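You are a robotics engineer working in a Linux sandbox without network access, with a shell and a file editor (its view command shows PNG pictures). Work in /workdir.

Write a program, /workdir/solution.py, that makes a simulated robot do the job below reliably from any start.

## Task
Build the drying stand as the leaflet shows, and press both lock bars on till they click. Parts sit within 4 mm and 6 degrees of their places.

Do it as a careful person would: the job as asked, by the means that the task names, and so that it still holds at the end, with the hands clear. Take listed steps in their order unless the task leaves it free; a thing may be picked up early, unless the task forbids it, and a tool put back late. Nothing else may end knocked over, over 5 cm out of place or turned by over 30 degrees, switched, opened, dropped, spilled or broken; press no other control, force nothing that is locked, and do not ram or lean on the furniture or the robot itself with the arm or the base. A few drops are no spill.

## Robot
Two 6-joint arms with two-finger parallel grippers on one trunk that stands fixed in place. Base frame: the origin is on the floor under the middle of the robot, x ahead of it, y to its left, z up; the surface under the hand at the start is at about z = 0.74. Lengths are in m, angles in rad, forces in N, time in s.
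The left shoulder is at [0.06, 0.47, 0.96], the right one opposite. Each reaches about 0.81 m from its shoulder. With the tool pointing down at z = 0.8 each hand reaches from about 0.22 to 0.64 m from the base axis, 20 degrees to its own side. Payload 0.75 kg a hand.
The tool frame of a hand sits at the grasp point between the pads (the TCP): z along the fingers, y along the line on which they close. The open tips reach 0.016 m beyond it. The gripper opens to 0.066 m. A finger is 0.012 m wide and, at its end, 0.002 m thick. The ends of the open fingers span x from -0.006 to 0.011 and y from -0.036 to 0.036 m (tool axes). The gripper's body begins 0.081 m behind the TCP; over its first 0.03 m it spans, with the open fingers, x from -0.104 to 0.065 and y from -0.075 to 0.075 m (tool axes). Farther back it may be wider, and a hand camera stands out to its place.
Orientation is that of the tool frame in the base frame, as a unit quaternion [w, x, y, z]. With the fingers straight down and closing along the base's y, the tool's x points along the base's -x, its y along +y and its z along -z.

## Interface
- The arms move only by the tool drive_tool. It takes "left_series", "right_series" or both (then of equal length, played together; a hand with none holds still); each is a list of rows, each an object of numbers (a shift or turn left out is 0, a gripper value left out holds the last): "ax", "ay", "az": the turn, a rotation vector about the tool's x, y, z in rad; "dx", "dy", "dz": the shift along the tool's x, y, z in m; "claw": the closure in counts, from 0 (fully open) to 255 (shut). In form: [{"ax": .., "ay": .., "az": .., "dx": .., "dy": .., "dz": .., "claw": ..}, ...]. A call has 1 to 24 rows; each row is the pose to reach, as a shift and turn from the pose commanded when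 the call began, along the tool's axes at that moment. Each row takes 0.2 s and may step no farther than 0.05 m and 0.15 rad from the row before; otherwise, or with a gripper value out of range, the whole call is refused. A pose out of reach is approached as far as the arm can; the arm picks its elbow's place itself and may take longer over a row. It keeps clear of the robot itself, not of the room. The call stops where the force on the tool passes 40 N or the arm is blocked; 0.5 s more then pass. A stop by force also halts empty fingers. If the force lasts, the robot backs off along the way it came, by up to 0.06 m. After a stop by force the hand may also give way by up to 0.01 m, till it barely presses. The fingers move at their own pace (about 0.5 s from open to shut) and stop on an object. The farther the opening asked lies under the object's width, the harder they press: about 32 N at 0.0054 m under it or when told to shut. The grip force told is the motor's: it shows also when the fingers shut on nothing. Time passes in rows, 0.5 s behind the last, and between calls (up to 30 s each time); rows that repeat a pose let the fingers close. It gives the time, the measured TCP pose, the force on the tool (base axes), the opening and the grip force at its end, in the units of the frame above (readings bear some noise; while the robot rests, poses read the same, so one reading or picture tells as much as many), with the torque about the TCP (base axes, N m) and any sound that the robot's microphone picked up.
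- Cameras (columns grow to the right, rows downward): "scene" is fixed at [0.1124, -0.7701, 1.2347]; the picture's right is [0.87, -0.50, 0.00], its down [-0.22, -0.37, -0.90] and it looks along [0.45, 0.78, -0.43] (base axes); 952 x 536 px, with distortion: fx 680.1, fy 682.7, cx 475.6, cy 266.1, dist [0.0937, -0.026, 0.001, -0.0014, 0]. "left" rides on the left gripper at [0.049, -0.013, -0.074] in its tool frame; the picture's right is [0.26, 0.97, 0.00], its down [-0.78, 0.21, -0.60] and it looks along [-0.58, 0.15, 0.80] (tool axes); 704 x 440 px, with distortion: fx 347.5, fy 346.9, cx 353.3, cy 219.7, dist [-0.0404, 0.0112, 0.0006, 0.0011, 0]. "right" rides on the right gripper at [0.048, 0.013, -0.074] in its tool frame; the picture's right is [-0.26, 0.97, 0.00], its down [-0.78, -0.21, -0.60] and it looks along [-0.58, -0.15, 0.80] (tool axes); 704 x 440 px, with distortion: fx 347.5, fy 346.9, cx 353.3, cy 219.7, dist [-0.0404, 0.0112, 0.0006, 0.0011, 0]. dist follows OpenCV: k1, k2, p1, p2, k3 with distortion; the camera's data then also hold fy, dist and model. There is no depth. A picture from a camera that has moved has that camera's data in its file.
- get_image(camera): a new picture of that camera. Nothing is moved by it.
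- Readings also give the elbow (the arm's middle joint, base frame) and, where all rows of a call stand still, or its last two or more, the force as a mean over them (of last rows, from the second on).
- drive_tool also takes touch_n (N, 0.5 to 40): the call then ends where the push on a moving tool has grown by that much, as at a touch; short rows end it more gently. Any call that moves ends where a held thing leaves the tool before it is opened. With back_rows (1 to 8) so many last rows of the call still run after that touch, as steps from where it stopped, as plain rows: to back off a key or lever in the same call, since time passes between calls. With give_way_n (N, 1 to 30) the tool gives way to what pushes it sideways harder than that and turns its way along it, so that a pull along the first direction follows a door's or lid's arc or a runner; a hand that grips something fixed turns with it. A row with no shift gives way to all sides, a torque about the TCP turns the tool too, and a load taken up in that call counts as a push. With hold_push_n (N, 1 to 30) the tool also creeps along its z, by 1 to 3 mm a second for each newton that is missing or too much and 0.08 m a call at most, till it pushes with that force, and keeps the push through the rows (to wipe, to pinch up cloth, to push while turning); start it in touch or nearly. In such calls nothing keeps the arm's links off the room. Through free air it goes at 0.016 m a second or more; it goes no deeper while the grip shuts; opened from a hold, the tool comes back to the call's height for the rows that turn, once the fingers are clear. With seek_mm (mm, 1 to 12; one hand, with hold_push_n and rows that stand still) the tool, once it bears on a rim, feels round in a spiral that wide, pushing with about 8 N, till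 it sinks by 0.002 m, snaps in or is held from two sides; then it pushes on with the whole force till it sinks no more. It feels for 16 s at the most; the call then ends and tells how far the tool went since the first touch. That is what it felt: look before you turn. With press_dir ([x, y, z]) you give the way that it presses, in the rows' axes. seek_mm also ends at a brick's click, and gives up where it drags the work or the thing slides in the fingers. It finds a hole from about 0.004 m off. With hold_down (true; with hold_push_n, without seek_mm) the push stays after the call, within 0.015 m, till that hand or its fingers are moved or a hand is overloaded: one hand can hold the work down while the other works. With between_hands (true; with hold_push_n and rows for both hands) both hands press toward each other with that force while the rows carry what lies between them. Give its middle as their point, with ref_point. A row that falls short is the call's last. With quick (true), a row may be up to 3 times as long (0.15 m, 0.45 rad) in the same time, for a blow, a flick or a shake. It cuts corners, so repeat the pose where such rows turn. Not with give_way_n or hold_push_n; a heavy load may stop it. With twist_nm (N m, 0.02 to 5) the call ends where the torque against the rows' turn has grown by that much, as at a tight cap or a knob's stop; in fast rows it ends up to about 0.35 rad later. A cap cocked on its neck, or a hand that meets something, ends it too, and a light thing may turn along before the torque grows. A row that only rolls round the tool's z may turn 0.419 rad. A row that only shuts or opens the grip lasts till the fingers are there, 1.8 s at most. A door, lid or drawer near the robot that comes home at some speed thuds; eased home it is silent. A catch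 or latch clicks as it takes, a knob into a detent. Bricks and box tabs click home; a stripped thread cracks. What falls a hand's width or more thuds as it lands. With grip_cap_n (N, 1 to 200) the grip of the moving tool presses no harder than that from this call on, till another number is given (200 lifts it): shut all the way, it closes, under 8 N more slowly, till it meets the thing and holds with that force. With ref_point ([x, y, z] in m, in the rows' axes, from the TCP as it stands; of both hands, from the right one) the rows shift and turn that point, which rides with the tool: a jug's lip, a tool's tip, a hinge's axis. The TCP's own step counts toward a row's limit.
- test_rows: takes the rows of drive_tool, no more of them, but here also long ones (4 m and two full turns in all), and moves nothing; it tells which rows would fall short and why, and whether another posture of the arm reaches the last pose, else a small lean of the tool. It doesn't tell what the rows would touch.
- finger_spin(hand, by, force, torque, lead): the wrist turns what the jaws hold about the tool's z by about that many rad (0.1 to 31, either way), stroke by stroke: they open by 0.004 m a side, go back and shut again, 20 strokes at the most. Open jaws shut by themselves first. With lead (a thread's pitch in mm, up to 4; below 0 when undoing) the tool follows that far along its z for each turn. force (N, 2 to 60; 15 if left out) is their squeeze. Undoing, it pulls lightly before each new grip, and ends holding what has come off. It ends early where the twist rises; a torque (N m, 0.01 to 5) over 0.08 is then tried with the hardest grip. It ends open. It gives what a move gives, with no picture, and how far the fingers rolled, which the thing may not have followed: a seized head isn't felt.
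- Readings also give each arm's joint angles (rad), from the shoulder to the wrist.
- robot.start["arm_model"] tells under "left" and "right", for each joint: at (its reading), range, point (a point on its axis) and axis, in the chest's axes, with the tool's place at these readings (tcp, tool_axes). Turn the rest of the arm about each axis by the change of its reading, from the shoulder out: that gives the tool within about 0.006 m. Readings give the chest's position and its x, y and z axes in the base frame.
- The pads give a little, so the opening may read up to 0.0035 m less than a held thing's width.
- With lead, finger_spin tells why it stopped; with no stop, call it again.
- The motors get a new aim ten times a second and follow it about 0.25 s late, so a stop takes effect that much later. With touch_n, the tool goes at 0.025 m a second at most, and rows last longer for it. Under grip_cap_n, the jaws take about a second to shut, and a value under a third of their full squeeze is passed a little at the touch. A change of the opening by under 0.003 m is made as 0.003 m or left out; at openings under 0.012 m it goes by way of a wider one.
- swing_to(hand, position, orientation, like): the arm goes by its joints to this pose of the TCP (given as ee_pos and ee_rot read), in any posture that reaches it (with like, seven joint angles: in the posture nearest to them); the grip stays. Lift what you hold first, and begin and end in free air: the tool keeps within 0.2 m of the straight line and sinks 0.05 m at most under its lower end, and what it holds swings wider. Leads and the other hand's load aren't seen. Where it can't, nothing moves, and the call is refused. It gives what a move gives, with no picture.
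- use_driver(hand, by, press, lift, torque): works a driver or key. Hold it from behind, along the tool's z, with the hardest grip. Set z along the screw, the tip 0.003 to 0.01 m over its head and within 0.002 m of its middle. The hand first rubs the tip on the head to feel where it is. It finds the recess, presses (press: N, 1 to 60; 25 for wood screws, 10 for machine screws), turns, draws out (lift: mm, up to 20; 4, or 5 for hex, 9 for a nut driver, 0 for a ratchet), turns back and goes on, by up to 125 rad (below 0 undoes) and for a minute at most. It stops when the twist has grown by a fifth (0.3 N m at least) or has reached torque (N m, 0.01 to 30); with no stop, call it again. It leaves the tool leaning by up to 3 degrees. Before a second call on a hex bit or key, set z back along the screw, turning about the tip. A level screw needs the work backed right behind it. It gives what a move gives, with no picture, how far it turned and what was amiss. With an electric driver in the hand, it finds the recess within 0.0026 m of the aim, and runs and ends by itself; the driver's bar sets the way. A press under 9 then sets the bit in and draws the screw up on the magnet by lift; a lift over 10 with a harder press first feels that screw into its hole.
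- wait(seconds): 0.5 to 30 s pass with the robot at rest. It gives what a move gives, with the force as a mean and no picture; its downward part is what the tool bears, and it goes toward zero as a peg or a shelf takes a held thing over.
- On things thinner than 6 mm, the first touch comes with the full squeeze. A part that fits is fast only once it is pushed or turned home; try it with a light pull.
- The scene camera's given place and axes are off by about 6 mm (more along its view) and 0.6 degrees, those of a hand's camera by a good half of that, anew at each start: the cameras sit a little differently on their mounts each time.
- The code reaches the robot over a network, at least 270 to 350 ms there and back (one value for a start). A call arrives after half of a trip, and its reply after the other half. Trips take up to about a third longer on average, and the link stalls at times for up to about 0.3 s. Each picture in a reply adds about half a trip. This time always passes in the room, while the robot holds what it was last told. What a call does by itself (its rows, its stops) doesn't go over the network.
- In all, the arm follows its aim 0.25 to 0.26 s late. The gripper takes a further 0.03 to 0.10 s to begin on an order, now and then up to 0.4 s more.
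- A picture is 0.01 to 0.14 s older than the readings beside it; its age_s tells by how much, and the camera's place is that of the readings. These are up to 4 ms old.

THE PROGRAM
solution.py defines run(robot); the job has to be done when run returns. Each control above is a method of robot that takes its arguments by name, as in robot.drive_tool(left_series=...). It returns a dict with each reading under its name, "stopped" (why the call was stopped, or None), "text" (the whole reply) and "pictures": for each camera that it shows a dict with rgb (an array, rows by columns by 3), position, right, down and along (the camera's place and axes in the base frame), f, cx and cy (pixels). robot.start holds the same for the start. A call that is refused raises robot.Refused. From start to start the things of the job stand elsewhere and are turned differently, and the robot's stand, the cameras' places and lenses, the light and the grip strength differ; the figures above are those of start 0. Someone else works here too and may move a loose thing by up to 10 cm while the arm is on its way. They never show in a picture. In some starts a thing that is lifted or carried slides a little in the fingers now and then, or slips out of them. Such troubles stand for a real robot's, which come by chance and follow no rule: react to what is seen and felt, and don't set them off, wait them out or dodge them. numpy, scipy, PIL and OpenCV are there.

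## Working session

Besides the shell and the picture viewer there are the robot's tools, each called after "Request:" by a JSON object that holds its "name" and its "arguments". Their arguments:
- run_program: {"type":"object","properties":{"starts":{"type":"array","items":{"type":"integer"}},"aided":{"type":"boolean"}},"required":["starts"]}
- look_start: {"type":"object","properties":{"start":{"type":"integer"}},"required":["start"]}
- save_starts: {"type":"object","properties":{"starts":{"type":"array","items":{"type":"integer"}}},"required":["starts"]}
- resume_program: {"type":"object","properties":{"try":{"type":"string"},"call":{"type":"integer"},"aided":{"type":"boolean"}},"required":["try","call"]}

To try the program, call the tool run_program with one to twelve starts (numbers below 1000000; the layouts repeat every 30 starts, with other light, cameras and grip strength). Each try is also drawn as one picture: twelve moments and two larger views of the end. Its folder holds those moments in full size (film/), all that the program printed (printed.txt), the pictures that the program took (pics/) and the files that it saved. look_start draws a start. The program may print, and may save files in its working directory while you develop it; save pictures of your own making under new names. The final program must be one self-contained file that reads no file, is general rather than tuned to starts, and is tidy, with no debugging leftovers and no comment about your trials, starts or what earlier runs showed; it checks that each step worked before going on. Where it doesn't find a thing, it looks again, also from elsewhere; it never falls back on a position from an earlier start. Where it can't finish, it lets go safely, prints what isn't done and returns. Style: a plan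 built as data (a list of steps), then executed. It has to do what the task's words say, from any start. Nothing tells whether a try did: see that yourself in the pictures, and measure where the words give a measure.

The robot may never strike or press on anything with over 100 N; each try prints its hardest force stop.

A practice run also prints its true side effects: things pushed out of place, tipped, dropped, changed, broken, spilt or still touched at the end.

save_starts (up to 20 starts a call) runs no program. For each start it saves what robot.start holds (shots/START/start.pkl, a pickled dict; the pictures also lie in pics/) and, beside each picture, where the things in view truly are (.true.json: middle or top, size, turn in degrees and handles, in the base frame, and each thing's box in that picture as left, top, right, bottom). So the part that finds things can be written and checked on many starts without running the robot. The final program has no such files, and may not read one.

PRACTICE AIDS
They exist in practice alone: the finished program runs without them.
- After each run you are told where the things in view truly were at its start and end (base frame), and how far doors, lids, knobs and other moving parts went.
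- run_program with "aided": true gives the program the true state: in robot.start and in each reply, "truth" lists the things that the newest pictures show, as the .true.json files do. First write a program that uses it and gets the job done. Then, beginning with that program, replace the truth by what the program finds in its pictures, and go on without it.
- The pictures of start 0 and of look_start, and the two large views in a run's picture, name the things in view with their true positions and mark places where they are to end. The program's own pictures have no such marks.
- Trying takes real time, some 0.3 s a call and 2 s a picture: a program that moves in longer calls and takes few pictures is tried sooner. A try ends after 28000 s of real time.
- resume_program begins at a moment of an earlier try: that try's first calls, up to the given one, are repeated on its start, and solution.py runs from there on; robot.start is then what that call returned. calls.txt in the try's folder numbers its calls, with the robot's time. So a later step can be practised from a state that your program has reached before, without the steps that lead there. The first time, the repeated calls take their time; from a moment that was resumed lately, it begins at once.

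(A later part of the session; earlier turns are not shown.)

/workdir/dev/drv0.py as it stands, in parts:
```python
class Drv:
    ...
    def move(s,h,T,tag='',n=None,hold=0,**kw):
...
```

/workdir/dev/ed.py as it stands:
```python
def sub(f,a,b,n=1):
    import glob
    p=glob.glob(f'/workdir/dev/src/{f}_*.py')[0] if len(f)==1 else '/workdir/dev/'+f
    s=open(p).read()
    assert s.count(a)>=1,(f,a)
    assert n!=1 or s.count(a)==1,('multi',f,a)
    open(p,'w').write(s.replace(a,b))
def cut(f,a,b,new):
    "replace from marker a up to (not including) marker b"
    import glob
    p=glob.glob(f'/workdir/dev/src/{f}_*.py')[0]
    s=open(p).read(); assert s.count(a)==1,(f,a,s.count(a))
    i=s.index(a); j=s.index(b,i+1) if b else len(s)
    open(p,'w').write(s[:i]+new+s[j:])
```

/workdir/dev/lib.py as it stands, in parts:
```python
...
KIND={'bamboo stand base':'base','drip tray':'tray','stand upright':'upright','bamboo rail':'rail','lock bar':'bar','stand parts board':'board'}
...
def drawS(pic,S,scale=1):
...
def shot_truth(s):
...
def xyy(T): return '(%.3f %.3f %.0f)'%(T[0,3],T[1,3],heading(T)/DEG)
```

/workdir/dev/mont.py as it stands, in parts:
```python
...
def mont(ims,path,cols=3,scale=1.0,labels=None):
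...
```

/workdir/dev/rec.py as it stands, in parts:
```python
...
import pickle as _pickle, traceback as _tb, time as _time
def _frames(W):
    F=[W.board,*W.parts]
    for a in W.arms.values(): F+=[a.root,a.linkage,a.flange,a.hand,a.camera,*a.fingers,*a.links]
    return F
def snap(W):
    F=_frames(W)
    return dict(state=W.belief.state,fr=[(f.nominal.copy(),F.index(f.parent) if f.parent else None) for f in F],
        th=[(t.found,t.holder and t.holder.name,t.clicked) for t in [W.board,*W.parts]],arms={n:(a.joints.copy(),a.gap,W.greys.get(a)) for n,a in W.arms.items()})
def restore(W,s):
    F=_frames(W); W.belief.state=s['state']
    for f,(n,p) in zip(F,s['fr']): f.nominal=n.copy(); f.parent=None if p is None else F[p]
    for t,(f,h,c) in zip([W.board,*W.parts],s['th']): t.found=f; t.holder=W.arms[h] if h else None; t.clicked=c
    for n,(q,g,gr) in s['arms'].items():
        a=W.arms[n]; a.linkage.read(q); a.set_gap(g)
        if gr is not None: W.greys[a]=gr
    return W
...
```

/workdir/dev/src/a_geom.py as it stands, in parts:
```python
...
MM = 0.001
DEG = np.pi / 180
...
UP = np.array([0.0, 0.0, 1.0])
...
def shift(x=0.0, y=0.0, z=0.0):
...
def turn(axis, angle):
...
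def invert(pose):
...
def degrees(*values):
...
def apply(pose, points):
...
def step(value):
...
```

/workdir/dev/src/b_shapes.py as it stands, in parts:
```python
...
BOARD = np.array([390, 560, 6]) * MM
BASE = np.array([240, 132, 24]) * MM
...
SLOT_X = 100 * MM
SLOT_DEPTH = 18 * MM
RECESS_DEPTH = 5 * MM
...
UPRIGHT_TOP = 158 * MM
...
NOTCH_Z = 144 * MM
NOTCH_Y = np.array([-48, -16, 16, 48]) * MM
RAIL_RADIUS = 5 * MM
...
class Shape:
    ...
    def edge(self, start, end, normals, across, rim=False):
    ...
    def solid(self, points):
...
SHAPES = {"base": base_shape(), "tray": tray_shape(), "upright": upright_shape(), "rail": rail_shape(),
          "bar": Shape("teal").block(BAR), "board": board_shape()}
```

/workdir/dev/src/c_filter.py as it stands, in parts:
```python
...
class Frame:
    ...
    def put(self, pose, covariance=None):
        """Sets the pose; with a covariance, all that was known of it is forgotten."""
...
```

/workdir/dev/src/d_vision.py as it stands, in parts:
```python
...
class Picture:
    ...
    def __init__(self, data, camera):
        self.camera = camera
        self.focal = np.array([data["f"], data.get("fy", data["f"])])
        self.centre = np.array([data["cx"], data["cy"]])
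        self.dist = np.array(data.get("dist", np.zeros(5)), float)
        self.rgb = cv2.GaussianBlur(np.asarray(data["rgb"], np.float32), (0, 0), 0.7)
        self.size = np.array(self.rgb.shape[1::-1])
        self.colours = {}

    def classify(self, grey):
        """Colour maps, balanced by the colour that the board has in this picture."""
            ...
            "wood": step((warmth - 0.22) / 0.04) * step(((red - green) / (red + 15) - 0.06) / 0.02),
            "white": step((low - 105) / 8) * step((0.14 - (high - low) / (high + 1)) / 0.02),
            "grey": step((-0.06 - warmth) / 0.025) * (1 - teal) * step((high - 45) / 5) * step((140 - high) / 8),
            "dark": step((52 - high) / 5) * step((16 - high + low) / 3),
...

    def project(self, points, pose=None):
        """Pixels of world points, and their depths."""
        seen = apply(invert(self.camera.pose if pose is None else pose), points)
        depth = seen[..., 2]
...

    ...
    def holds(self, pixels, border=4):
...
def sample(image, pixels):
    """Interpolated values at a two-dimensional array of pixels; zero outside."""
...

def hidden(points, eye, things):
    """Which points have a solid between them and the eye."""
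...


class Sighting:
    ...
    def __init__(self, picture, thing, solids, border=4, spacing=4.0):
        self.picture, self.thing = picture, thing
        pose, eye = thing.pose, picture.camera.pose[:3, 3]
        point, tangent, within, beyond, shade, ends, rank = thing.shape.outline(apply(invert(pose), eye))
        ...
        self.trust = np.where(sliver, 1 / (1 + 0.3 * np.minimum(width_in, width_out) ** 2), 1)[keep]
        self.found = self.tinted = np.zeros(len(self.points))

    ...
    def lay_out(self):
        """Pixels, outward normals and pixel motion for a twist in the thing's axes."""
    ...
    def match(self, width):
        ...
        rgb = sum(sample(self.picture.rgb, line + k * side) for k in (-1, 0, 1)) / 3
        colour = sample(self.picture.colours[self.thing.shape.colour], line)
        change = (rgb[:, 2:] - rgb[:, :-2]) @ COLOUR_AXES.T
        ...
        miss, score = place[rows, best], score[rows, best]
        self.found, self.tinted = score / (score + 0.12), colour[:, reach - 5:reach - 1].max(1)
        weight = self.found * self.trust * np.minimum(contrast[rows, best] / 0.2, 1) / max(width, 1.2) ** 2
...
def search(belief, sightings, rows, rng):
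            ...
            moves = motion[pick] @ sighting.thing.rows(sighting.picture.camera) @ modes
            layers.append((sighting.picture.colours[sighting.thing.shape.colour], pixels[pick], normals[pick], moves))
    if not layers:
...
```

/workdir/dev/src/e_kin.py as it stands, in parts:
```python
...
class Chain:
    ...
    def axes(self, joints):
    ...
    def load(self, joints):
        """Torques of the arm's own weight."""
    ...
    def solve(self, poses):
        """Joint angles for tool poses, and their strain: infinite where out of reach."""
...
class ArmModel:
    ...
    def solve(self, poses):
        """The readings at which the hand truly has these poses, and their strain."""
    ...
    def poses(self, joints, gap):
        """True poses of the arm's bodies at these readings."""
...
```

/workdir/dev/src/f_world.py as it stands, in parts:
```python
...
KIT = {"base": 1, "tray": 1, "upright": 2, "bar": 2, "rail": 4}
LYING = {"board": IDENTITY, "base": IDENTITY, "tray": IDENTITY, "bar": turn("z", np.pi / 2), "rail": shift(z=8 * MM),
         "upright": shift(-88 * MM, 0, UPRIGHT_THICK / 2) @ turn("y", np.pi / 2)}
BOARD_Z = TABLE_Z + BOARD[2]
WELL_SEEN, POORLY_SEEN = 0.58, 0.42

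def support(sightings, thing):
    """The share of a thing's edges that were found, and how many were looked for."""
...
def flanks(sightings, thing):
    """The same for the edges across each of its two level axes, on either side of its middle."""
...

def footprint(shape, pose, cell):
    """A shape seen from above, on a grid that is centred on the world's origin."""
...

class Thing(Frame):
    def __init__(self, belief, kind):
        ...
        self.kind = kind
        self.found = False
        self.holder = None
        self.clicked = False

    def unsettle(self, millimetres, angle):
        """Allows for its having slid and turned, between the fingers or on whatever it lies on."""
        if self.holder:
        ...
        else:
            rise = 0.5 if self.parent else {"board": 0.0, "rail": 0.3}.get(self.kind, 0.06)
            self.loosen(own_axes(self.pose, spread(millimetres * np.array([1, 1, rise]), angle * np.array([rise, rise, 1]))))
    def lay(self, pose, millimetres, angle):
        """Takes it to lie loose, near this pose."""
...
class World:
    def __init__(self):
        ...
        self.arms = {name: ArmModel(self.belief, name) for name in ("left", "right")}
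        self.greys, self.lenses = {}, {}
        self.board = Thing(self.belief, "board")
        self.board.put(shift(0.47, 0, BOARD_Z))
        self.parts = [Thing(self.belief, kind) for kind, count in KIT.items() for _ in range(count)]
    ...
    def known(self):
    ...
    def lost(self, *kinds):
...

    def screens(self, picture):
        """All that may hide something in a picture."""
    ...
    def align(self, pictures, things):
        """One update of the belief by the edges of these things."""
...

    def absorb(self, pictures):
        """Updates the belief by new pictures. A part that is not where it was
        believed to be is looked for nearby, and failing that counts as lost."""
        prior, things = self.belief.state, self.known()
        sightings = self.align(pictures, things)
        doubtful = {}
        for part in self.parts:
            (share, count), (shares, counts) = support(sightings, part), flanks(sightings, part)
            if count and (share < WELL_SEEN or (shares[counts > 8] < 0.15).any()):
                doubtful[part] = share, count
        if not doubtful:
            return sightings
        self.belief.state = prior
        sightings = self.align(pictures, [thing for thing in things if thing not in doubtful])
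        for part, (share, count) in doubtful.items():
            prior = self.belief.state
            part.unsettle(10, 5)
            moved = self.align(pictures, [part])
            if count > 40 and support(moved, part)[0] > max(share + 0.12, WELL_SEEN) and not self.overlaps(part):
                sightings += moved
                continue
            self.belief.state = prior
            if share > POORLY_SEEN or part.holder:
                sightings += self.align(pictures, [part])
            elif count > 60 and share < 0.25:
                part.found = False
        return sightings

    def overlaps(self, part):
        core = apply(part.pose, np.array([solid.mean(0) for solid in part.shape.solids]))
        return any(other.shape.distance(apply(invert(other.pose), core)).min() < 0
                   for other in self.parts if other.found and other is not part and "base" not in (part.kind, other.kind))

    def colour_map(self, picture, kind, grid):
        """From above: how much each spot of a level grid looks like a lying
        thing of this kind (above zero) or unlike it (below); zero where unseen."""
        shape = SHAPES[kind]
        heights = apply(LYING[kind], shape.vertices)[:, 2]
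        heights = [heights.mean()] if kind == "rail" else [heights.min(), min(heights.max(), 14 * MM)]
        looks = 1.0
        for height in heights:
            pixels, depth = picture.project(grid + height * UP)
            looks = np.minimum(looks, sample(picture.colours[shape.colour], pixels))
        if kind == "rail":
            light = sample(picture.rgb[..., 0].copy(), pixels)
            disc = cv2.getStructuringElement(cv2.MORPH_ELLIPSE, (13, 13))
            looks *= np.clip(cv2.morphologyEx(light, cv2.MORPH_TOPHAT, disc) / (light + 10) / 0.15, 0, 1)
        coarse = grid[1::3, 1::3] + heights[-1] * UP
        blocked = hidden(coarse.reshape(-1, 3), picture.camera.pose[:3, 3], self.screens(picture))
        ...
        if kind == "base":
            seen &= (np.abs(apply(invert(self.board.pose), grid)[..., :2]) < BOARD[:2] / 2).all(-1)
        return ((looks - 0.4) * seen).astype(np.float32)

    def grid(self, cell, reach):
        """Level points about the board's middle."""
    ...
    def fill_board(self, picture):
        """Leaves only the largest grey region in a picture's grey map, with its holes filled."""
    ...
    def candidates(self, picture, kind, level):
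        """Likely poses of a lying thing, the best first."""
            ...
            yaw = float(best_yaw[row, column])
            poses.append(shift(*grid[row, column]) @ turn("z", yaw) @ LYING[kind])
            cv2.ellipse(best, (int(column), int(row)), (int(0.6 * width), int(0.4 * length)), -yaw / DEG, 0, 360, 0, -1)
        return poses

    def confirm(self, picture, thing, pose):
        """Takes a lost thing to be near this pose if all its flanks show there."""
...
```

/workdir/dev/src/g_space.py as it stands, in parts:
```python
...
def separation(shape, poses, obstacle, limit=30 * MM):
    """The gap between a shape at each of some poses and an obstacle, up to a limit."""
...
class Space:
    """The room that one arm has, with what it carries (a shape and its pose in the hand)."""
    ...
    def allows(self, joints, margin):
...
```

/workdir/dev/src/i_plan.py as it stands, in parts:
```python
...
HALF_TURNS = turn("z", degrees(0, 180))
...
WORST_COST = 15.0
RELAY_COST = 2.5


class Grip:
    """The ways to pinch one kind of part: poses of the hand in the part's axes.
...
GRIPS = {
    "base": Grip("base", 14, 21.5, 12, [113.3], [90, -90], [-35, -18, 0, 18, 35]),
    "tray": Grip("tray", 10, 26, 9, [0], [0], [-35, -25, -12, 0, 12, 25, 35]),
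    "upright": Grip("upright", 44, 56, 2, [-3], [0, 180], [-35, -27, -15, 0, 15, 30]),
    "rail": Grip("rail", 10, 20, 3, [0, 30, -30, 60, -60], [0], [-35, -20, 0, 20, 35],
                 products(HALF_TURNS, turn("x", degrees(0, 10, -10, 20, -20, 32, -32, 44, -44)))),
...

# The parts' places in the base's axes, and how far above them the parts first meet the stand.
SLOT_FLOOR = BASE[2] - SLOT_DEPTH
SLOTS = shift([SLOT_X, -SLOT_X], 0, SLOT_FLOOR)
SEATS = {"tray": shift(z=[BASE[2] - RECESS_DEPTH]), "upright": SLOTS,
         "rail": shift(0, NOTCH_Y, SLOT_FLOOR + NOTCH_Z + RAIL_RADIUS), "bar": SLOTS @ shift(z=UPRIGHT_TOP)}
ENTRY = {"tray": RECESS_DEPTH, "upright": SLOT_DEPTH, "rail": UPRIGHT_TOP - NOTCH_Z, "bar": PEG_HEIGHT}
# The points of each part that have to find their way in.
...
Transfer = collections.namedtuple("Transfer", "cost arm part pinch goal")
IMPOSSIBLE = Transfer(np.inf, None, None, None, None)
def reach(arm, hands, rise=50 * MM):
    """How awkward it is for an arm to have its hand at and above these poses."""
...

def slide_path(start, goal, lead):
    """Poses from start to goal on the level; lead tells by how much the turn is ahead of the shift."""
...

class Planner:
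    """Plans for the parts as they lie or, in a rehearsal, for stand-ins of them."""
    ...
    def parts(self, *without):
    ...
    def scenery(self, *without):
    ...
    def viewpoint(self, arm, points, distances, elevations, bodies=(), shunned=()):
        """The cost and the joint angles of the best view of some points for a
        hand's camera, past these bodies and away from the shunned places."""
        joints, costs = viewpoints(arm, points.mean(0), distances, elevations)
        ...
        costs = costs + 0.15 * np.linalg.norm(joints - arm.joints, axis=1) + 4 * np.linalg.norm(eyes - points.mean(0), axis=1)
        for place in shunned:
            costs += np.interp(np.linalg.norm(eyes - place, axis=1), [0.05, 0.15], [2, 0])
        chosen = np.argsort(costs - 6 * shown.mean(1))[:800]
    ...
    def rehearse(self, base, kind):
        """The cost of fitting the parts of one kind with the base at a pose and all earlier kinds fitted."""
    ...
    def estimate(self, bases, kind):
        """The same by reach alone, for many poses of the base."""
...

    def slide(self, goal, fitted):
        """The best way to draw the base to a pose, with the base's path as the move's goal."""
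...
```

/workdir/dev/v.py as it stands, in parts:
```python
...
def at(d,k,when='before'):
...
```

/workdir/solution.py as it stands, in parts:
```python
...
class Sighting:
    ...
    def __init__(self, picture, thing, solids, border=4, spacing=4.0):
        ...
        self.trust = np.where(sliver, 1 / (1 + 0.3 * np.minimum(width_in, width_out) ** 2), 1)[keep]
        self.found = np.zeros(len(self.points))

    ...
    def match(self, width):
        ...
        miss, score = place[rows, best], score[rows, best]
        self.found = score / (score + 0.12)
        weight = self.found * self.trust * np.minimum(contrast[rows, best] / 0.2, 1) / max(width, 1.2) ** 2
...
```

View /workdir/dev/m0.png

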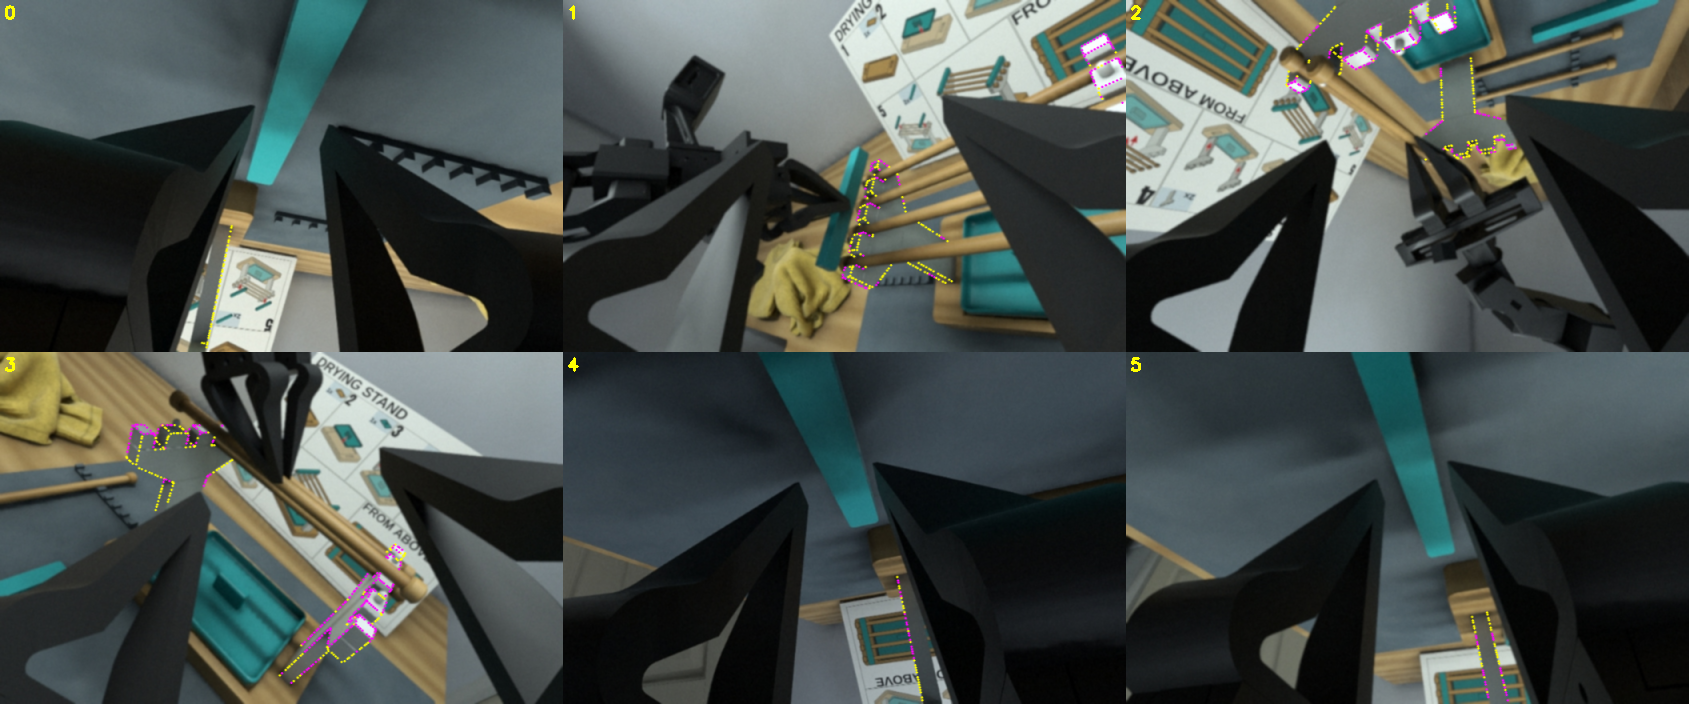

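```bash
cd /workdir/dev; cp -r src /tmp/src_011; python - <<'E'
from ed import *
# ---- vision
sub('d','self.found = self.tinted = np.zeros','self.found = np.zeros')
sub('d','self.found, self.tinted = score / (score + 0.12), colour[:, reach - 5:reach - 1].max(1)','self.found = score / (score + 0.12)')
sub('d','''        self.colours = {
            "teal": teal,''','''        neutral = step((0.14 - (high - low) / (high + 1)) / 0.02)
        self.colours = {
            "teal": teal,''')
sub('d','''            "white": step((low - 105) / 8) * step((0.14 - (high - low) / (high + 1)) / 0.02),
''','''            "white": neutral * step((low - 105) / 8),
            "shaded white": neutral * (0.65 * step((low - 52) / 5) + 0.35 * step((low - 105) / 8)),
''')
sub('d','''    def project(self, points, pose=None):
        """Pixels of world points, and their depths."""
        seen = apply(invert(self.camera.pose if pose is None else pose), points)''','''    def likeness(self, thing):
        """The colour map that best tells a thing from what is around it."""
        if thing.parent and thing.shape is SHAPES["upright"]:
            return self.colours["shaded white"]
        if thing.parent or thing.shape is not SHAPES["rail"]:
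            return self.colours[thing.shape.colour]
        distance = np.linalg.norm(thing.pose[:3, 3] - self.camera.pose[:3, 3])
        width = int(1.3 ** np.ceil(np.log(5 * RAIL_RADIUS * self.focal[0] / distance) / np.log(1.3)))
        if width not in self.colours:
            self.colours[width] = self.colours["wood"] * (0.25 + 0.75 * ridges(self.rgb[..., 0].copy(), width))
        return self.colours[width]

    def project(self, points):
        """Pixels of world points, and their depths."""
        seen = apply(invert(self.camera.pose), points)''')
sub('d','''def hidden(points, eye, things):''','''def ridges(light, width):
    """How clearly each pixel is part of a bright strip that is under this wide."""
    rise = cv2.morphologyEx(light, cv2.MORPH_TOPHAT, np.ones((width | 1,) * 2, np.uint8))
    return np.clip(rise / (light + 10) / 0.15, 0, 1)


def hidden(points, eye, things):''')
sub('d','self.picture, self.thing = picture, thing\n','self.picture, self.thing, self.colour = picture, thing, picture.likeness(thing)\n')
sub('d','sample(self.picture.colours[self.thing.shape.colour], line)','sample(self.colour, line)')
sub('d','(sighting.picture.colours[sighting.thing.shape.colour], pixels[pick]','(sighting.colour, pixels[pick]')

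# ---- world
cut('f','WELL_SEEN, POORLY_SEEN','def footprint','''
# The parts' places in the base's axes.
SLOT_FLOOR = BASE[2] - SLOT_DEPTH
SLOTS = shift([SLOT_X, -SLOT_X], 0, SLOT_FLOOR)
SEATS = {"tray": shift(z=[BASE[2] - RECESS_DEPTH]), "upright": SLOTS,
         "rail": shift(0, NOTCH_Y, SLOT_FLOOR + NOTCH_Z + RAIL_RADIUS), "bar": SLOTS @ shift(z=UPRIGHT_TOP)}


class Evidence:
    """How much of a thing's outline was found: in all, and on each of its four flanks."""

    def __init__(self, sightings, thing):
        found, self.counts = np.zeros(4), np.zeros(4)
        level = np.sort(np.argsort(np.abs(thing.pose[2, :3]))[:2])
        for sighting in sightings:
            if sighting.thing is thing:
                _, normals, motion = sighting.lay_out()
                axis = np.abs(np.einsum("ni,nij->nj", normals, motion[..., level])).argmax(1)
                beyond = (sighting.points - thing.shape.middle)[np.arange(len(axis)), level[axis]] > 0
                found += np.bincount(2 * axis + beyond, sighting.found, 4)
                self.counts += np.bincount(2 * axis + beyond, minlength=4)
        self.count = self.counts.sum()
        self.share, self.shares = found.sum() / max(self.count, 1), found / np.maximum(self.counts, 1)
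        weakest = self.shares[self.counts > 8].min(initial=1)
        self.sure = self.share > 0.58 and weakest > 0.2
        self.likely = self.share > 0.42 and self.shares[self.counts > 0.2 * self.count].min() > 0.15
        self.absent = self.share < 0.25 and self.count > 60


''')
sub('f','''        self.found = False
        self.holder = None
        self.clicked = False

    def unsettle(self, millimetres, angle):
        """Allows for its having slid and turned, between the fingers or on whatever it lies on."""''','''        self.found = self.dropped = False
        self.holder = None

    def unsettle(self, millimetres, angle, tipped=False):
        """Allows for its having slid and turned, between the fingers or on whatever it lies on."""''')
sub('f','''rise = 0.5 if self.parent else {"board": 0.0, "rail": 0.3}.get(self.kind, 0.06)''','''rise = 1.0 if tipped else 0.5 if self.parent else {"board": 0.0, "rail": 0.5}.get(self.kind, 0.06)''')
sub('f','''        self.greys, self.lenses = {}, {}
''','''        self.greys, self.lenses = {}, {}
        self.phantoms = []
''')
cut('f','    def absorb(','    def colour_map','''    def absorb(self, pictures):
        """Updates the belief by new pictures, first by the things that are surely where they were."""
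        prior, things = self.belief.state, self.known()
        sightings = self.align(pictures, things)
        verdicts = {part: Evidence(sightings, part) for part in things[1:]}
        doubtful = [part for part, verdict in verdicts.items() if verdict.count and not verdict.sure]
        if doubtful:
            doubtful = [part for part in things if part in doubtful or part.parent in doubtful]
            self.belief.state = prior
            sightings = self.align(pictures, [thing for thing in things if thing not in doubtful])
            for part in doubtful:
                sightings += self.reconsider(pictures, part) if part.found else []
        return sightings

    def reconsider(self, pictures, part):
        """Looks for a part where it was, then nearby, then tipped. Where it clearly is not, it counts as lost."""
        prior = self.belief.state
        sightings = self.align(pictures, [part])
        stayed, posterior = Evidence(sightings, part), self.belief.state
        if not stayed.sure and stayed.count > 40:
            for tipped in (False, True):
                self.belief.state = prior
                part.unsettle(10, 5, tipped and part is not self.base)
                nearby = self.align(pictures, [part])
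                moved = Evidence(nearby, part)
                if moved.sure and moved.count > 40 and moved.share > stayed.share + 0.08 and self.is_apart(pictures[0], part):
                    return nearby
        if stayed.likely or part.holder:
            self.belief.state = posterior
            return sightings
        self.belief.state = prior
        if stayed.absent:
            self.lose(part)
        return sightings

    def lose(self, part):
        for each in self.parts:
            each.found &= part not in (each, each.parent)

    def is_apart(self, picture, part):
        """Whether a part neither lies within another, nor in one line of sight with another of its kind."""
        others = [other for other in self.parts if other.found and other is not part]
        core = apply(part.pose, np.array([solid.mean(0) for solid in part.shape.solids]))
        if any(other.shape.distance(apply(invert(other.pose), core)).min() < 0
               for other in others if {part.kind, other.kind}.isdisjoint(["base", "tray"])):
            return False
        eye, inner = picture.camera.pose[:3, 3], apply(part.pose, (part.shape.probes + part.shape.middle) / 2)
        return hidden(2 * inner - eye, eye, [other for other in others if other.kind == part.kind]).mean() < 0.6

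''')
sub('f','''            light = sample(picture.rgb[..., 0].copy(), pixels)
            disc = cv2.getStructuringElement(cv2.MORPH_ELLIPSE, (13, 13))
            looks *= np.clip(cv2.morphologyEx(light, cv2.MORPH_TOPHAT, disc) / (light + 10) / 0.15, 0, 1)
''','''            looks *= ridges(sample(picture.rgb[..., 0].copy(), pixels), 11)
''')
cut('f','    def confirm(',None,'''    def confirm(self, picture, thing, pose, parent=None, tipped=False):
        """Takes a lost thing to be near this pose if all its flanks show there."""
        prior, before = self.belief.state, (thing.nominal, thing.parent)
        thing.lay(pose, 0, 0)
        if parent:
            thing.parent = parent
            thing.put(pose)
        thing.unsettle(*((1.5, 1) if parent else (8, 8) if tipped else (5, 2) if thing.kind == "rail" else (10, 5)), tipped)
        verdict = Evidence(self.align([picture], [thing]), thing)
        shares = verdict.shares[verdict.counts >= 4]
        whole = verdict.count > 30 and len(shares) >= (2 if parent else 4 if thing.kind == "rail" else 3)
        refuted = any(phantom.kind == thing.kind and phantom.shape.distance(apply(invert(phantom.pose) @ thing.pose, [thing.shape.middle]))[0]
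                      < 5 * MM for phantom in self.phantoms)
        thing.found = whole and verdict.share > 0.55 and shares.min() > 0.3 and self.is_apart(picture, thing) and not refuted
        if not thing.found:
            self.belief.state = prior
            thing.nominal, thing.parent = before
        return thing.found

    def detect(self, picture, levels=()):
        """Looks for the lost things in their seats, all over the board and at further levels above it."""
        if not self.board.found:
            self.fill_board(picture)
            if not any(self.confirm(picture, self.board, pose) for pose in self.candidates(picture, "board", 0.0)[:1]):
                return
        for kind in KIT:
            for seat in SEATS.get(kind, []):
                if self.base.found and self.lost(kind) and (self.lost(kind)[0].parent or self.lost(kind)[0].dropped):
                    self.confirm(picture, self.lost(kind)[0], self.base.pose @ seat, self.base)
            for index, level in enumerate([0.0, *levels]):
                for pose in self.candidates(picture, kind, level) if self.lost(kind) else []:
                    if self.lost(kind):
                        self.confirm(picture, self.lost(kind)[0], pose, tipped=index > 0)


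''')
sub('f','''            poses.append(shift(*grid[row, column]) @ turn("z", yaw) @ LYING[kind])
            cv2.ellipse(best, (int(column), int(row)), (int(0.6 * width), int(0.4 * length)), -yaw / DEG, 0, 360, 0, -1)''','''            poses.append(shift(*grid[row, column]) @ turn("z", yaw) @ LYING[kind])
            cv2.ellipse(best, (int(column), int(row)), (int(0.7 * width), int(0.8 * length)), -yaw / DEG, 0, 360, 0, -1)''')
sub('i','''# The parts' places in the base's axes, and how far above them the parts first meet the stand.
SLOT_FLOOR = BASE[2] - SLOT_DEPTH
SLOTS = shift([SLOT_X, -SLOT_X], 0, SLOT_FLOOR)
SEATS = {"tray": shift(z=[BASE[2] - RECESS_DEPTH]), "upright": SLOTS,
         "rail": shift(0, NOTCH_Y, SLOT_FLOOR + NOTCH_Z + RAIL_RADIUS), "bar": SLOTS @ shift(z=UPRIGHT_TOP)}
''','''# How far above their seats the parts first meet the stand.
''')
sub('rec.py','t.holder and t.holder.name,t.clicked)','t.holder and t.holder.name,t.dropped)')
sub('rec.py','t.clicked=c','t.dropped=c')
sub('rec.py','''def _frames(W):''','''def support(S,p):
    e=Evidence(S,p); return e.share,e.count
def _frames(W):''')
E
cat > det.py <<'E'
"det.py RUNPAT [stride]: re-detect all lying parts in each single-arm look; compare with truth"
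from v import *
import collections
C=collections.Counter(); bad=[]
def truth_at(d,call):
    r=d['log'][call][2]; return r.get('truth',[])
for f in sorted(glob.glob('/workdir/runs/%s*/log.pkl'%sys.argv[1])):
    nm=f.split('/')[3]; d=load(nm); B=[T for k_,T in shot_truth(int(nm.split('start')[1])%30) if k_=='board'][0]
    for k in range(4,len(d['looks']),int(sys.argv[2])):
        W,P,tp=at(d,k,'after'); p=P[-1]
        if not W.board.found or p.camera.pose[2,3]<0.95: continue
        lying=[t for t in W.parts if not t.parent and (t.kind!='base' or not any(x.parent is t for x in W.parts[2:]))]
        for t in lying: W.lose(t)
        W.detect(p); M=B@invert(W.board.pose); tp=truth_at(d,d['looks'][k]['call']+len(P)-1)
        for t in tp:
            kd=KIND.get(t['name'])
            if kd in (None,'board') or t['centre'][2]>0.765: continue
            c=apply(invert(M),t['centre']); u,z=p.project(c)
            if not p.holds(u,60) or hidden(c[None]+0.02*UP,p.camera.pose[:3,3],[b for b in W.screens(p) if not isinstance(b,Thing)])[0]: continue
            kd2=kd+('W' if t['centre'][2]<0.75 else ''); C[kd2,'n']+=1
            ok=any(x.found and x.kind==kd and np.linalg.norm(apply(x.pose,x.shape.middle)-c)<0.008 for x in W.parts); C[kd2,'ok']+=ok
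            if not ok and kd2 in('railW','base'): bad.append((nm[9:],k,'miss',kd2))
        for x in lying:
            if x.found:
                c=apply(M@x.pose,x.shape.middle); e=min([np.linalg.norm(c-t['centre']) for t in tp if KIND.get(t['name'])==x.kind] or [1])
                if e>0.008: C[x.kind,'false']+=1; bad.append((nm[9:],k,x.kind,round(e*1e3),xyy(invert(W.board.pose)@x.pose)))
print(sorted(C.items())); print(bad[:40])
E
time python det.py 011 1
```

```text
[(('bar', 'false'), 6), (('bar', 'n'), 93), (('bar', 'ok'), 91), (('base', 'n'), 90), (('base', 'ok'), 74), (('rail', 'false'), 14), (('rail', 'n'), 130), (('rail', 'ok'), 84), (('railW', 'n'), 17), (('railW', 'ok'), 5), (('tray', 'false'), 6), (('tray', 'n'), 4), (('tray', 'ok'), 4), (('upright', 'n'), 24), (('upright', 'ok'), 23)]
[('0', 16, 'miss', 'base'), ('0', 16, 'rail', 207, '(0.091 -0.017 60)'), ('0', 20, 'miss', 'base'), ('0', 20, 'tray', 27, '(0.033 -0.004 60)'), ('0', 23, 'miss', 'base'), ('0', 25, 'miss', 'base'), ('0', 25, 'tray', 22, '(0.040 0.022 61)'), ('0', 25, 'rail', 202, '(0.094 -0.009 60)'), ('0', 29, 'miss', 'base'), ('0', 29, 'tray', 28, '(0.032 -0.004 60)'), ('0', 32, 'miss', 'base'), ('0', 34, 'miss', 'base'), ('0', 34, 'rail', 202, '(0.094 -0.009 60)'), ('0', 36, 'tray', 27, '(0.043 0.003 61)'), ('0', 38, 'miss', 'base'), ('0', 41, 'miss', 'base'), ('0', 43, 'miss', 'base'), ('0', 43, 'rail', 202, '(0.094 -0.009 60)'), ('0', 47, 'miss', 'base'), ('0', 50, 'miss', 'base'), ('13', 25, 'rail', 401, '(0.195 -0.184 -90)'), ('13', 26, 'miss', 'base'), ('13', 26, 'rail', 392, '(0.193 -0.173 -90)'), ('13', 27, 'miss', 'base'), ('13', 27, 'tray', 24, '(0.109 0.025 -39)'), ('13', 27, 'rail', 198, '(0.063 -0.024 -40)'), ('17', 6, 'miss', 'base'), ('17', 6, 'miss', 'railW'), ('17', 46,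 'miss', 'railW'), ('17', 47, 'miss', 'railW'), ('17', 48, 'miss', 'railW'), ('17', 49, 'miss', 'railW'), ('17', 55, 'miss', 'railW'), ('17', 56, 'miss', 'railW'), ('17', 58, 'miss', 'railW'), ('17', 61, 'miss', 'railW'), ('17', 62, 'miss', 'railW'), ('17', 63, 'miss', 'railW'), ('17', 63, 'bar', 26, '(-0.131 0.117 90)'), ('17', 64, 'miss', 'railW')]
real	3m24.896s
user	3m24.538s
sys	0m0.296s
```

```bash
cd /workdir/dev; cat > t.py <<'E'
from v import *
ims=[]
for nm,ks in [('13',[25,26]),('17',[6,46,47,48,55,58])]:
  d=load('011_start'+nm)
  for k in ks:
    W,P,tp=at(d,k,'after'); p=P[-1]
    if nm=='13': W.parts[9].found=False
    th=W.lost('rail')[0]
    C=W.candidates(p,'rail',0.0); S=[]
    for c in C:
        b=(invert(W.board.pose)@c)
        if (b[1,3]>0.275 and abs(b[0,3])<0.05) if nm=='17' else b[0,3]>0.18 and b[1,3]<-0.12:
            pr=W.belief.state; th.lay(c,5,2); S=W.align([p],[th]); e=Evidence(S,th); print(k,xyy(b),xyy(invert(W.board.pose)@th.pose),th.pose[2,3].round(4),e.shares.round(2),e.counts); break
    else: print(k,[xyy(invert(W.board.pose)@c) for c in C])
    ims.append(drawS(p,S))
mont(ims,'m0.png',3,0.85)
E
python t.py
```

```text
25 (0.196 -0.200 -91) (0.195 -0.183 -91) 0.7539 [0.32 0.83 0.74 0.35] [ 6.  9. 28. 23.]
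26 (0.196 -0.172 -91) (0.193 -0.173 -90) 0.7557 [0.32 0.85 0.74 0.4 ] [ 8.  9. 44. 44.]
6 (-0.007 0.286 1) (-0.007 0.289 1) 0.7537 [0.75 0.   0.71 0.61] [ 9.  0. 58. 60.]
46 (-0.008 0.286 0) (-0.008 0.291 -1) 0.753 [0.48 0.39 0.8  0.26] [ 9.  9. 24. 23.]
47 (-0.008 0.286 0) (-0.008 0.289 -1) 0.7527 [0.37 0.39 0.81 0.19] [ 9.  9. 24. 22.]
48 (-0.008 0.286 0) (-0.008 0.288 -1) 0.7525 [0.33 0.47 0.82 0.23] [ 9.  9. 22. 20.]Traceback (most recent call last):
  File "/workdir/dev/t.py", line 8, in <module>
    th=W.lost('rail')[0]
       ~~~~~~~~~~~~~~^^^
IndexError: list index out of range
```

View /workdir/dev/m0.png

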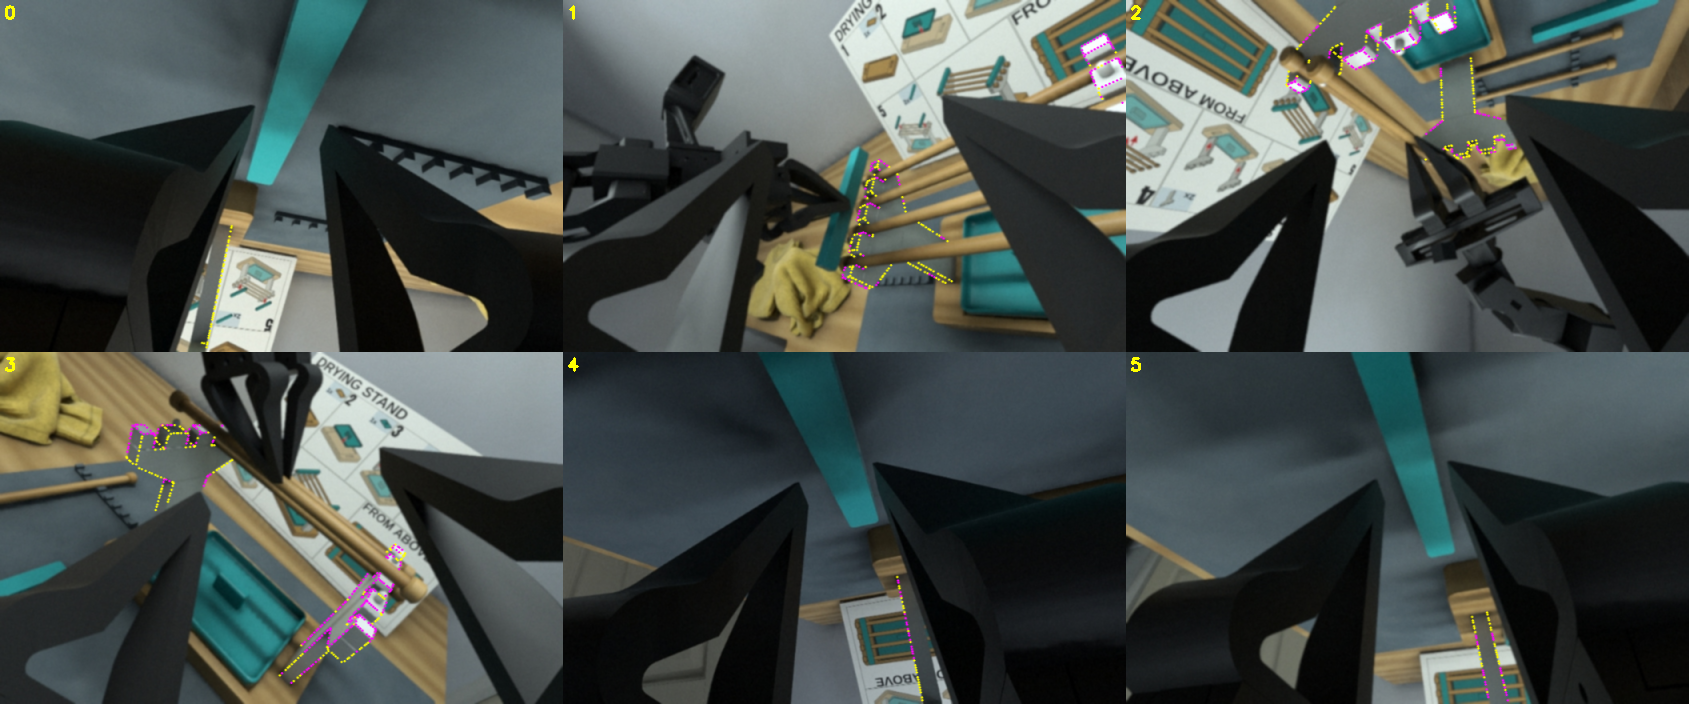

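```bash
cd /workdir/dev; cat dry.py dryall.sh; python - <<'E'
from ed import *
sub('f','''        looks = 1.0
        for height in heights:
            pixels, depth = picture.project(grid + height * UP)
            looks = np.minimum(looks, sample(picture.colours[shape.colour], pixels))''','''        looks, colour = 1.0, picture.colours[shape.colour]
        if kind == "base" and any(part.parent is self.base for part in self.parts):
            colour = np.maximum(colour, picture.colours["teal"])
        for height in heights:
            pixels, depth = picture.project(grid + height * UP)
            looks = np.minimum(looks, sample(colour, pixels))''')
sub('f','''            seen &= (np.abs(apply(invert(self.board.pose), grid)[..., :2]) < BOARD[:2] / 2).all(-1)
''','''            seen &= self.overhang(grid) < 0
''')
sub('f','''    def screens(self''','''    def overhang(self, points):
        """How far points lie beyond the board's edge."""
        return (np.abs(apply(invert(self.board.pose), points)[..., :2]) - BOARD[:2] / 2).max(-1)

    def screens(self''')
sub('f','''            poses.append(shift(*grid[row, column]) @ turn("z", yaw) @ LYING[kind])
''','''            place, ray = grid[row, column], grid[row, column] - picture.camera.pose[:3, 3]
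            drop = BOARD[2] if kind != "board" and self.overhang(place) > 4 * MM else 0.0
            poses.append(shift(*(place - ray * drop / ray[2])) @ turn("z", yaw) @ LYING[kind])
''')
cut('f','        shares = verdict.shares[verdict.counts >= 4]','        if not thing.found:','''        flanks, least = (2, 0.3) if parent else (4, 0.43) if thing.kind == "rail" else (3, 0.3)
        shares, middle = verdict.shares[verdict.counts >= 4], apply(thing.pose, [thing.shape.middle])
        refuted = any(phantom.shape is thing.shape and phantom.shape.distance(apply(invert(phantom.pose), middle))[0] < 5 * MM
                      for phantom in self.phantoms)
        thing.found = (verdict.count > 30 and verdict.share > 0.52 and len(shares) >= flanks and shares.min() > least
                       and self.is_apart(picture, thing) and not refuted)
''')
cut('f','        for kind in KIT:\n            for seat',None,'''        for kind in KIT:
            for seat in SEATS.get(kind, []):
                if any(part.parent or part.dropped for part in self.lost(kind)):
                    self.confirm(picture, self.lost(kind)[0], self.base.pose @ seat, self.base)
            for index, level in enumerate([0.0, *levels]):
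                for pose in self.candidates(picture, kind, level) if self.lost(kind) else []:
                    if kind == "base" and pose[:3, 0] @ self.base.pose[:3, 0] < 0:
                        pose = pose @ turn("z", np.pi)
                    if self.lost(kind):
                        self.confirm(picture, self.lost(kind)[0], pose, tipped=index > 0)
            if not self.base.found:
                return


''')
# ---- planner: towing
cut('i','def slide_path','class Planner','''def tow_paths():
    """Paths of the base, in its own axes, as one end is drawn along a straight line and the other trails."""
    hitch, wheelbase = HITCH_X * MM, HITCH_X * MM + BASE[0] / 2
    courses, lengths = degrees(np.arange(-180, 180, 18))[:, None], np.arange(15) * 14 * MM
    skews = 2 * np.arctan(np.tan(-courses / 2) * np.exp(-lengths / wheelbase))
    paths = shift(hitch) @ turn("z", courses) @ shift(lengths) @ turn("z", skews) @ shift(-hitch)
    return HALF_TURNS[:, None, None] @ paths @ HALF_TURNS[:, None, None]


TOW_PATHS = tow_paths()


''')
sub('i','RELAY_COST = 2.5\n','RELAY_COST = 2.5\nTOW_COST = 1.5\nHITCH_X = 113.3\n')
sub('i','[113.3]','[HITCH_X]')
cut('i','    def slide(self',None,'''    def tows(self, starts, others):
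        """The poses that one tow can bring the base to from each of some poses, as columns:
        pose, cost, room around it, and the indices of the start, the end held, the course and the length."""
        base, grip, corners = self.world.base, GRIPS["base"], SHAPES["base"].vertices

        def room(poses):
            gaps = [separation(base.shape, poses, other, 20 * MM) for other in [self.world.cradles, *others]]
            return np.min(gaps, 0), self.world.overhang(apply(poses, corners)).max(-1)

        def effort(poses, ends):
            return np.hstack([reach(arm, (poses @ grip.twins[ends])[:, None] @ grip.hands) for arm in self.arms])

        least, most = room(base.pose[None])
        ways, columns = np.array(list(np.ndindex(len(starts), *TOW_PATHS.shape[:2]))), []
        efforts = effort(starts.repeat(2, 0), np.arange(2 * len(starts)) % 2).repeat(TOW_PATHS.shape[1], 0)
        for length in range(1, TOW_PATHS.shape[2]):
            poses = starts[ways[:, 0]] @ TOW_PATHS[ways[:, 1], ways[:, 2], length]
            rooms, overhangs = room(poses)
            free = (rooms > min(6 * MM, least[0] - MM)) & (overhangs < max(15 * MM, most[0] + 3 * MM))
            efforts[free] = np.maximum(efforts[free], effort(poses[free], ways[free, 1]))
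            free &= efforts.min(1) < np.inf
            ways, efforts = ways[free], efforts[free]
            columns.append((poses[free], TOW_COST + 0.5 * efforts.min(1) + 0.04 * length,
                            np.minimum(rooms, 25 * MM - overhangs)[free], np.c_[ways, np.full(len(ways), length)]))
            if not len(ways):
                break
        return [np.concatenate(column) for column in zip(*columns)]

    def tow(self, start, way, fitted):
        """The best hold for a tow, with the base's path as the move's goal."""
        (_, end, course, length), grip = way, GRIPS["base"]
        path, moves = start @ TOW_PATHS[end, course, :length + 1], [IMPOSSIBLE]
        for arm, pinch in itertools.product(self.arms, grip.twins[end] @ grip.hands):
            joints, cost = arm.solve(path @ pinch)[0], reach(arm, path @ pinch).max()
            if cost < moves[-1].cost and np.abs(np.diff(joints, axis=0)).max() < 1:
                if Space(arm, self.scenery(*fitted), grip.opening).allows(joints, 3 * MM):
                    moves.append(Transfer(cost, arm, self.world.base, pinch, path))
        return moves[-1]

    def base_move(self, kinds):
        """The first of one or two tows that make fitting these kinds of parts easier by more than they cost, or None."""
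        base, best = self.world.base, None
        fitted = [part for part in self.parts() if base in (part, part.parent)]
        bound = sum(self.rehearse(base.pose, kind) for kind in kinds) - 1.0
        first = self.tows(base.pose[None], self.parts(*fitted))
        if bound < TOW_COST or not len(first[0]):
            return None
        second = self.tows(first[0], self.parts(*fitted))
        second[1] += first[1][second[3][:, 0]]
        spots, costs, rooms, ways = (np.concatenate(pair) for pair in zip(first, second))
        costs += np.interp(rooms, [0, 8 * MM, 20 * MM], [3, 1, 0])
        ends = apply(spots, SLOTS[:, :3, 3])[..., :2].reshape(-1, 4)
        order = np.argsort(costs)
        chosen = order[np.unique((ends[order] / (20 * MM)).round(), axis=0, return_index=True)[1]]
        estimates = {kind: self.estimate(spots[chosen], kind) + np.zeros(len(chosen)) for kind in kinds}
        hopes = sum(estimates.values()) + costs[chosen]
        for tried in range(30):
            if hopes.min() + 0.4 * tried >= bound:
                break
            rank, index = hopes.argmin(), chosen[hopes.argmin()]
            legs = [index] if index < len(first[0]) else [ways[index, 0], index]
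            moves = [self.tow(start, ways[leg], fitted) for start, leg in zip([base.pose, spots[legs[0]]], legs)]
            total = hopes[rank] if max(move.cost for move in moves) < np.inf else np.inf
            for kind in sorted(kinds, key=["tray", "bar", "upright", "rail"].index):
                if total < bound:
                    total += self.rehearse(spots[index], kind) - estimates[kind][rank]
            if total < bound:
                best, bound = moves[0]._replace(cost=total), total
            hopes[np.abs(ends[chosen] - ends[index]).max(1) < 20 * MM] = np.inf
        return best


''')
sub('i','''        for place in shunned:
            costs += np.interp(np.linalg.norm(eyes - place, axis=1), [0.05, 0.15], [2, 0])''','''        for camera in shunned:
            costs += np.interp(np.linalg.norm(eyes - camera[:3, 3], axis=1), [0.05, 0.15], [2, 0])
            costs += np.interp(cameras[:, :3, 0] @ camera[:3, 0], [0.3, 1], [0, 1])''')
sub('i','away from the shunned places','away from the shunned poses')
E
```

```text
"kinematic dry run with true poses and no pictures"
from lib import *
import lib
exec(open('/workdir/dev/rec.py').read(),vars(lib))
class Dry:
    class Refused(Exception): pass
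    def __init__(s,n):
        s.start=pickle.load(open(f'/workdir/shots/{n%100}/start.pkl','rb')); s.r={k:v for k,v in s.start.items() if k!='pictures'}; s.cmd={}; s.r['text']=''; s.r['stopped']=None
    def go(s,h,T):
        ch=Chain(1 if h=='right' else -1); q,_=ch.solve(T)
        q=q+SOFTNESS*ch.load(q); s.r[h+'_joint angles']=np.insert(q,2,0); s.r[h+'_ee_pos']=ch.tool(q)[:3,3]; s.cmd[h]=T
    def swing_to(s,hand,position,orientation,like):
        T=shift(*position); T[:3,:3]=Rotation.from_quat(np.roll(orientation,-1)).as_matrix(); s.go(hand,T); return dict(s.r)
    def drive_tool(s,**k):
        s.r['text']=''
        for h in ('left','right'):
            rows=k.get(h+'_series')
            if rows:
                s.r['clock']+=0.2*len(rows)+0.9; r=rows[-1]; s.go(h,s.cmd[h]@from_twist([r[x] for x in 'dx dy dz ax ay az'.split()]))
                if 'claw' in r: s.r[h+'_finger_gap']=0.066*(1-r['claw']/255) if r['claw']<255 else s.width; s.r[h+'_finger_force']=33*(r['claw']==255)
        return dict(s.r)
def main(n):
    D=Dry(n); R=lib._R[0]=lib.Rec(D)
    def look(self,*arms):
        for a in arms: self.world.lenses.setdefault(a,Picture(D.start['pictures'][a.name],a.camera))
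        if n>=100 and not R.looks:
            g=np.random.default_rng(n); B=self.world.belief
            for a in self.arms:
                i=np.r_[a.root.block,a.linkage.block]; B.mean[i]=g.multivariate_normal(np.zeros(12),B.cov[np.ix_(i,i)]*0.6)
                a.set_joints(a.joints)
        R.looks.append(0); return [None],[]
    Hands.look=look
    World.detect=lambda W,p:true_world(n%100,W) if not W.board.found else None
    Job.press=lambda self,arm,bar:setattr(bar,'clicked',True)
    def grasp(self,m): D.width=GRIPS[m.part.kind].width; return GR(self,m)
    Job.grasp=grasp
    t0=time.time(); lib._run(R); open(f'/tmp/dry{n}.txt','w').write('\n'.join(R.ev))
    pickle.dump(lib.snap(R.job.world),open(f'/tmp/dry{n}.pkl','wb'))
    print(n,'cpu %.0f robot %.0f'%(time.time()-t0,R.clock),' '.join('%s:%s%s'%(e.split()[4][0],e.split()[5][:3],e.split()[7]) if ' grasp ' in e else '>' for e in R.ev if ' grasp ' in e or ' lay_down ' in e),flush=True)
GR=Job.grasp; _af=Rig.aim_for; Rig.aim_for=staticmethod(lambda arm,j,lean=0.,push=None:_af(arm,j,lean))
if __name__=='__main__':
    for n in map(int,sys.argv[1:]): main(n)
#!/bin/bash
cd /workdir/dev; echo "$@" | tr ' ' '\n' | xargs -P2 -I{} sh -c 'python dry.py {} > /tmp/dryout{}.txt 2>&1'
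for n in "$@"; do grep -v '^Not\|^The' /tmp/dryout$n.txt | cut -c1-190 | uniq; done
```

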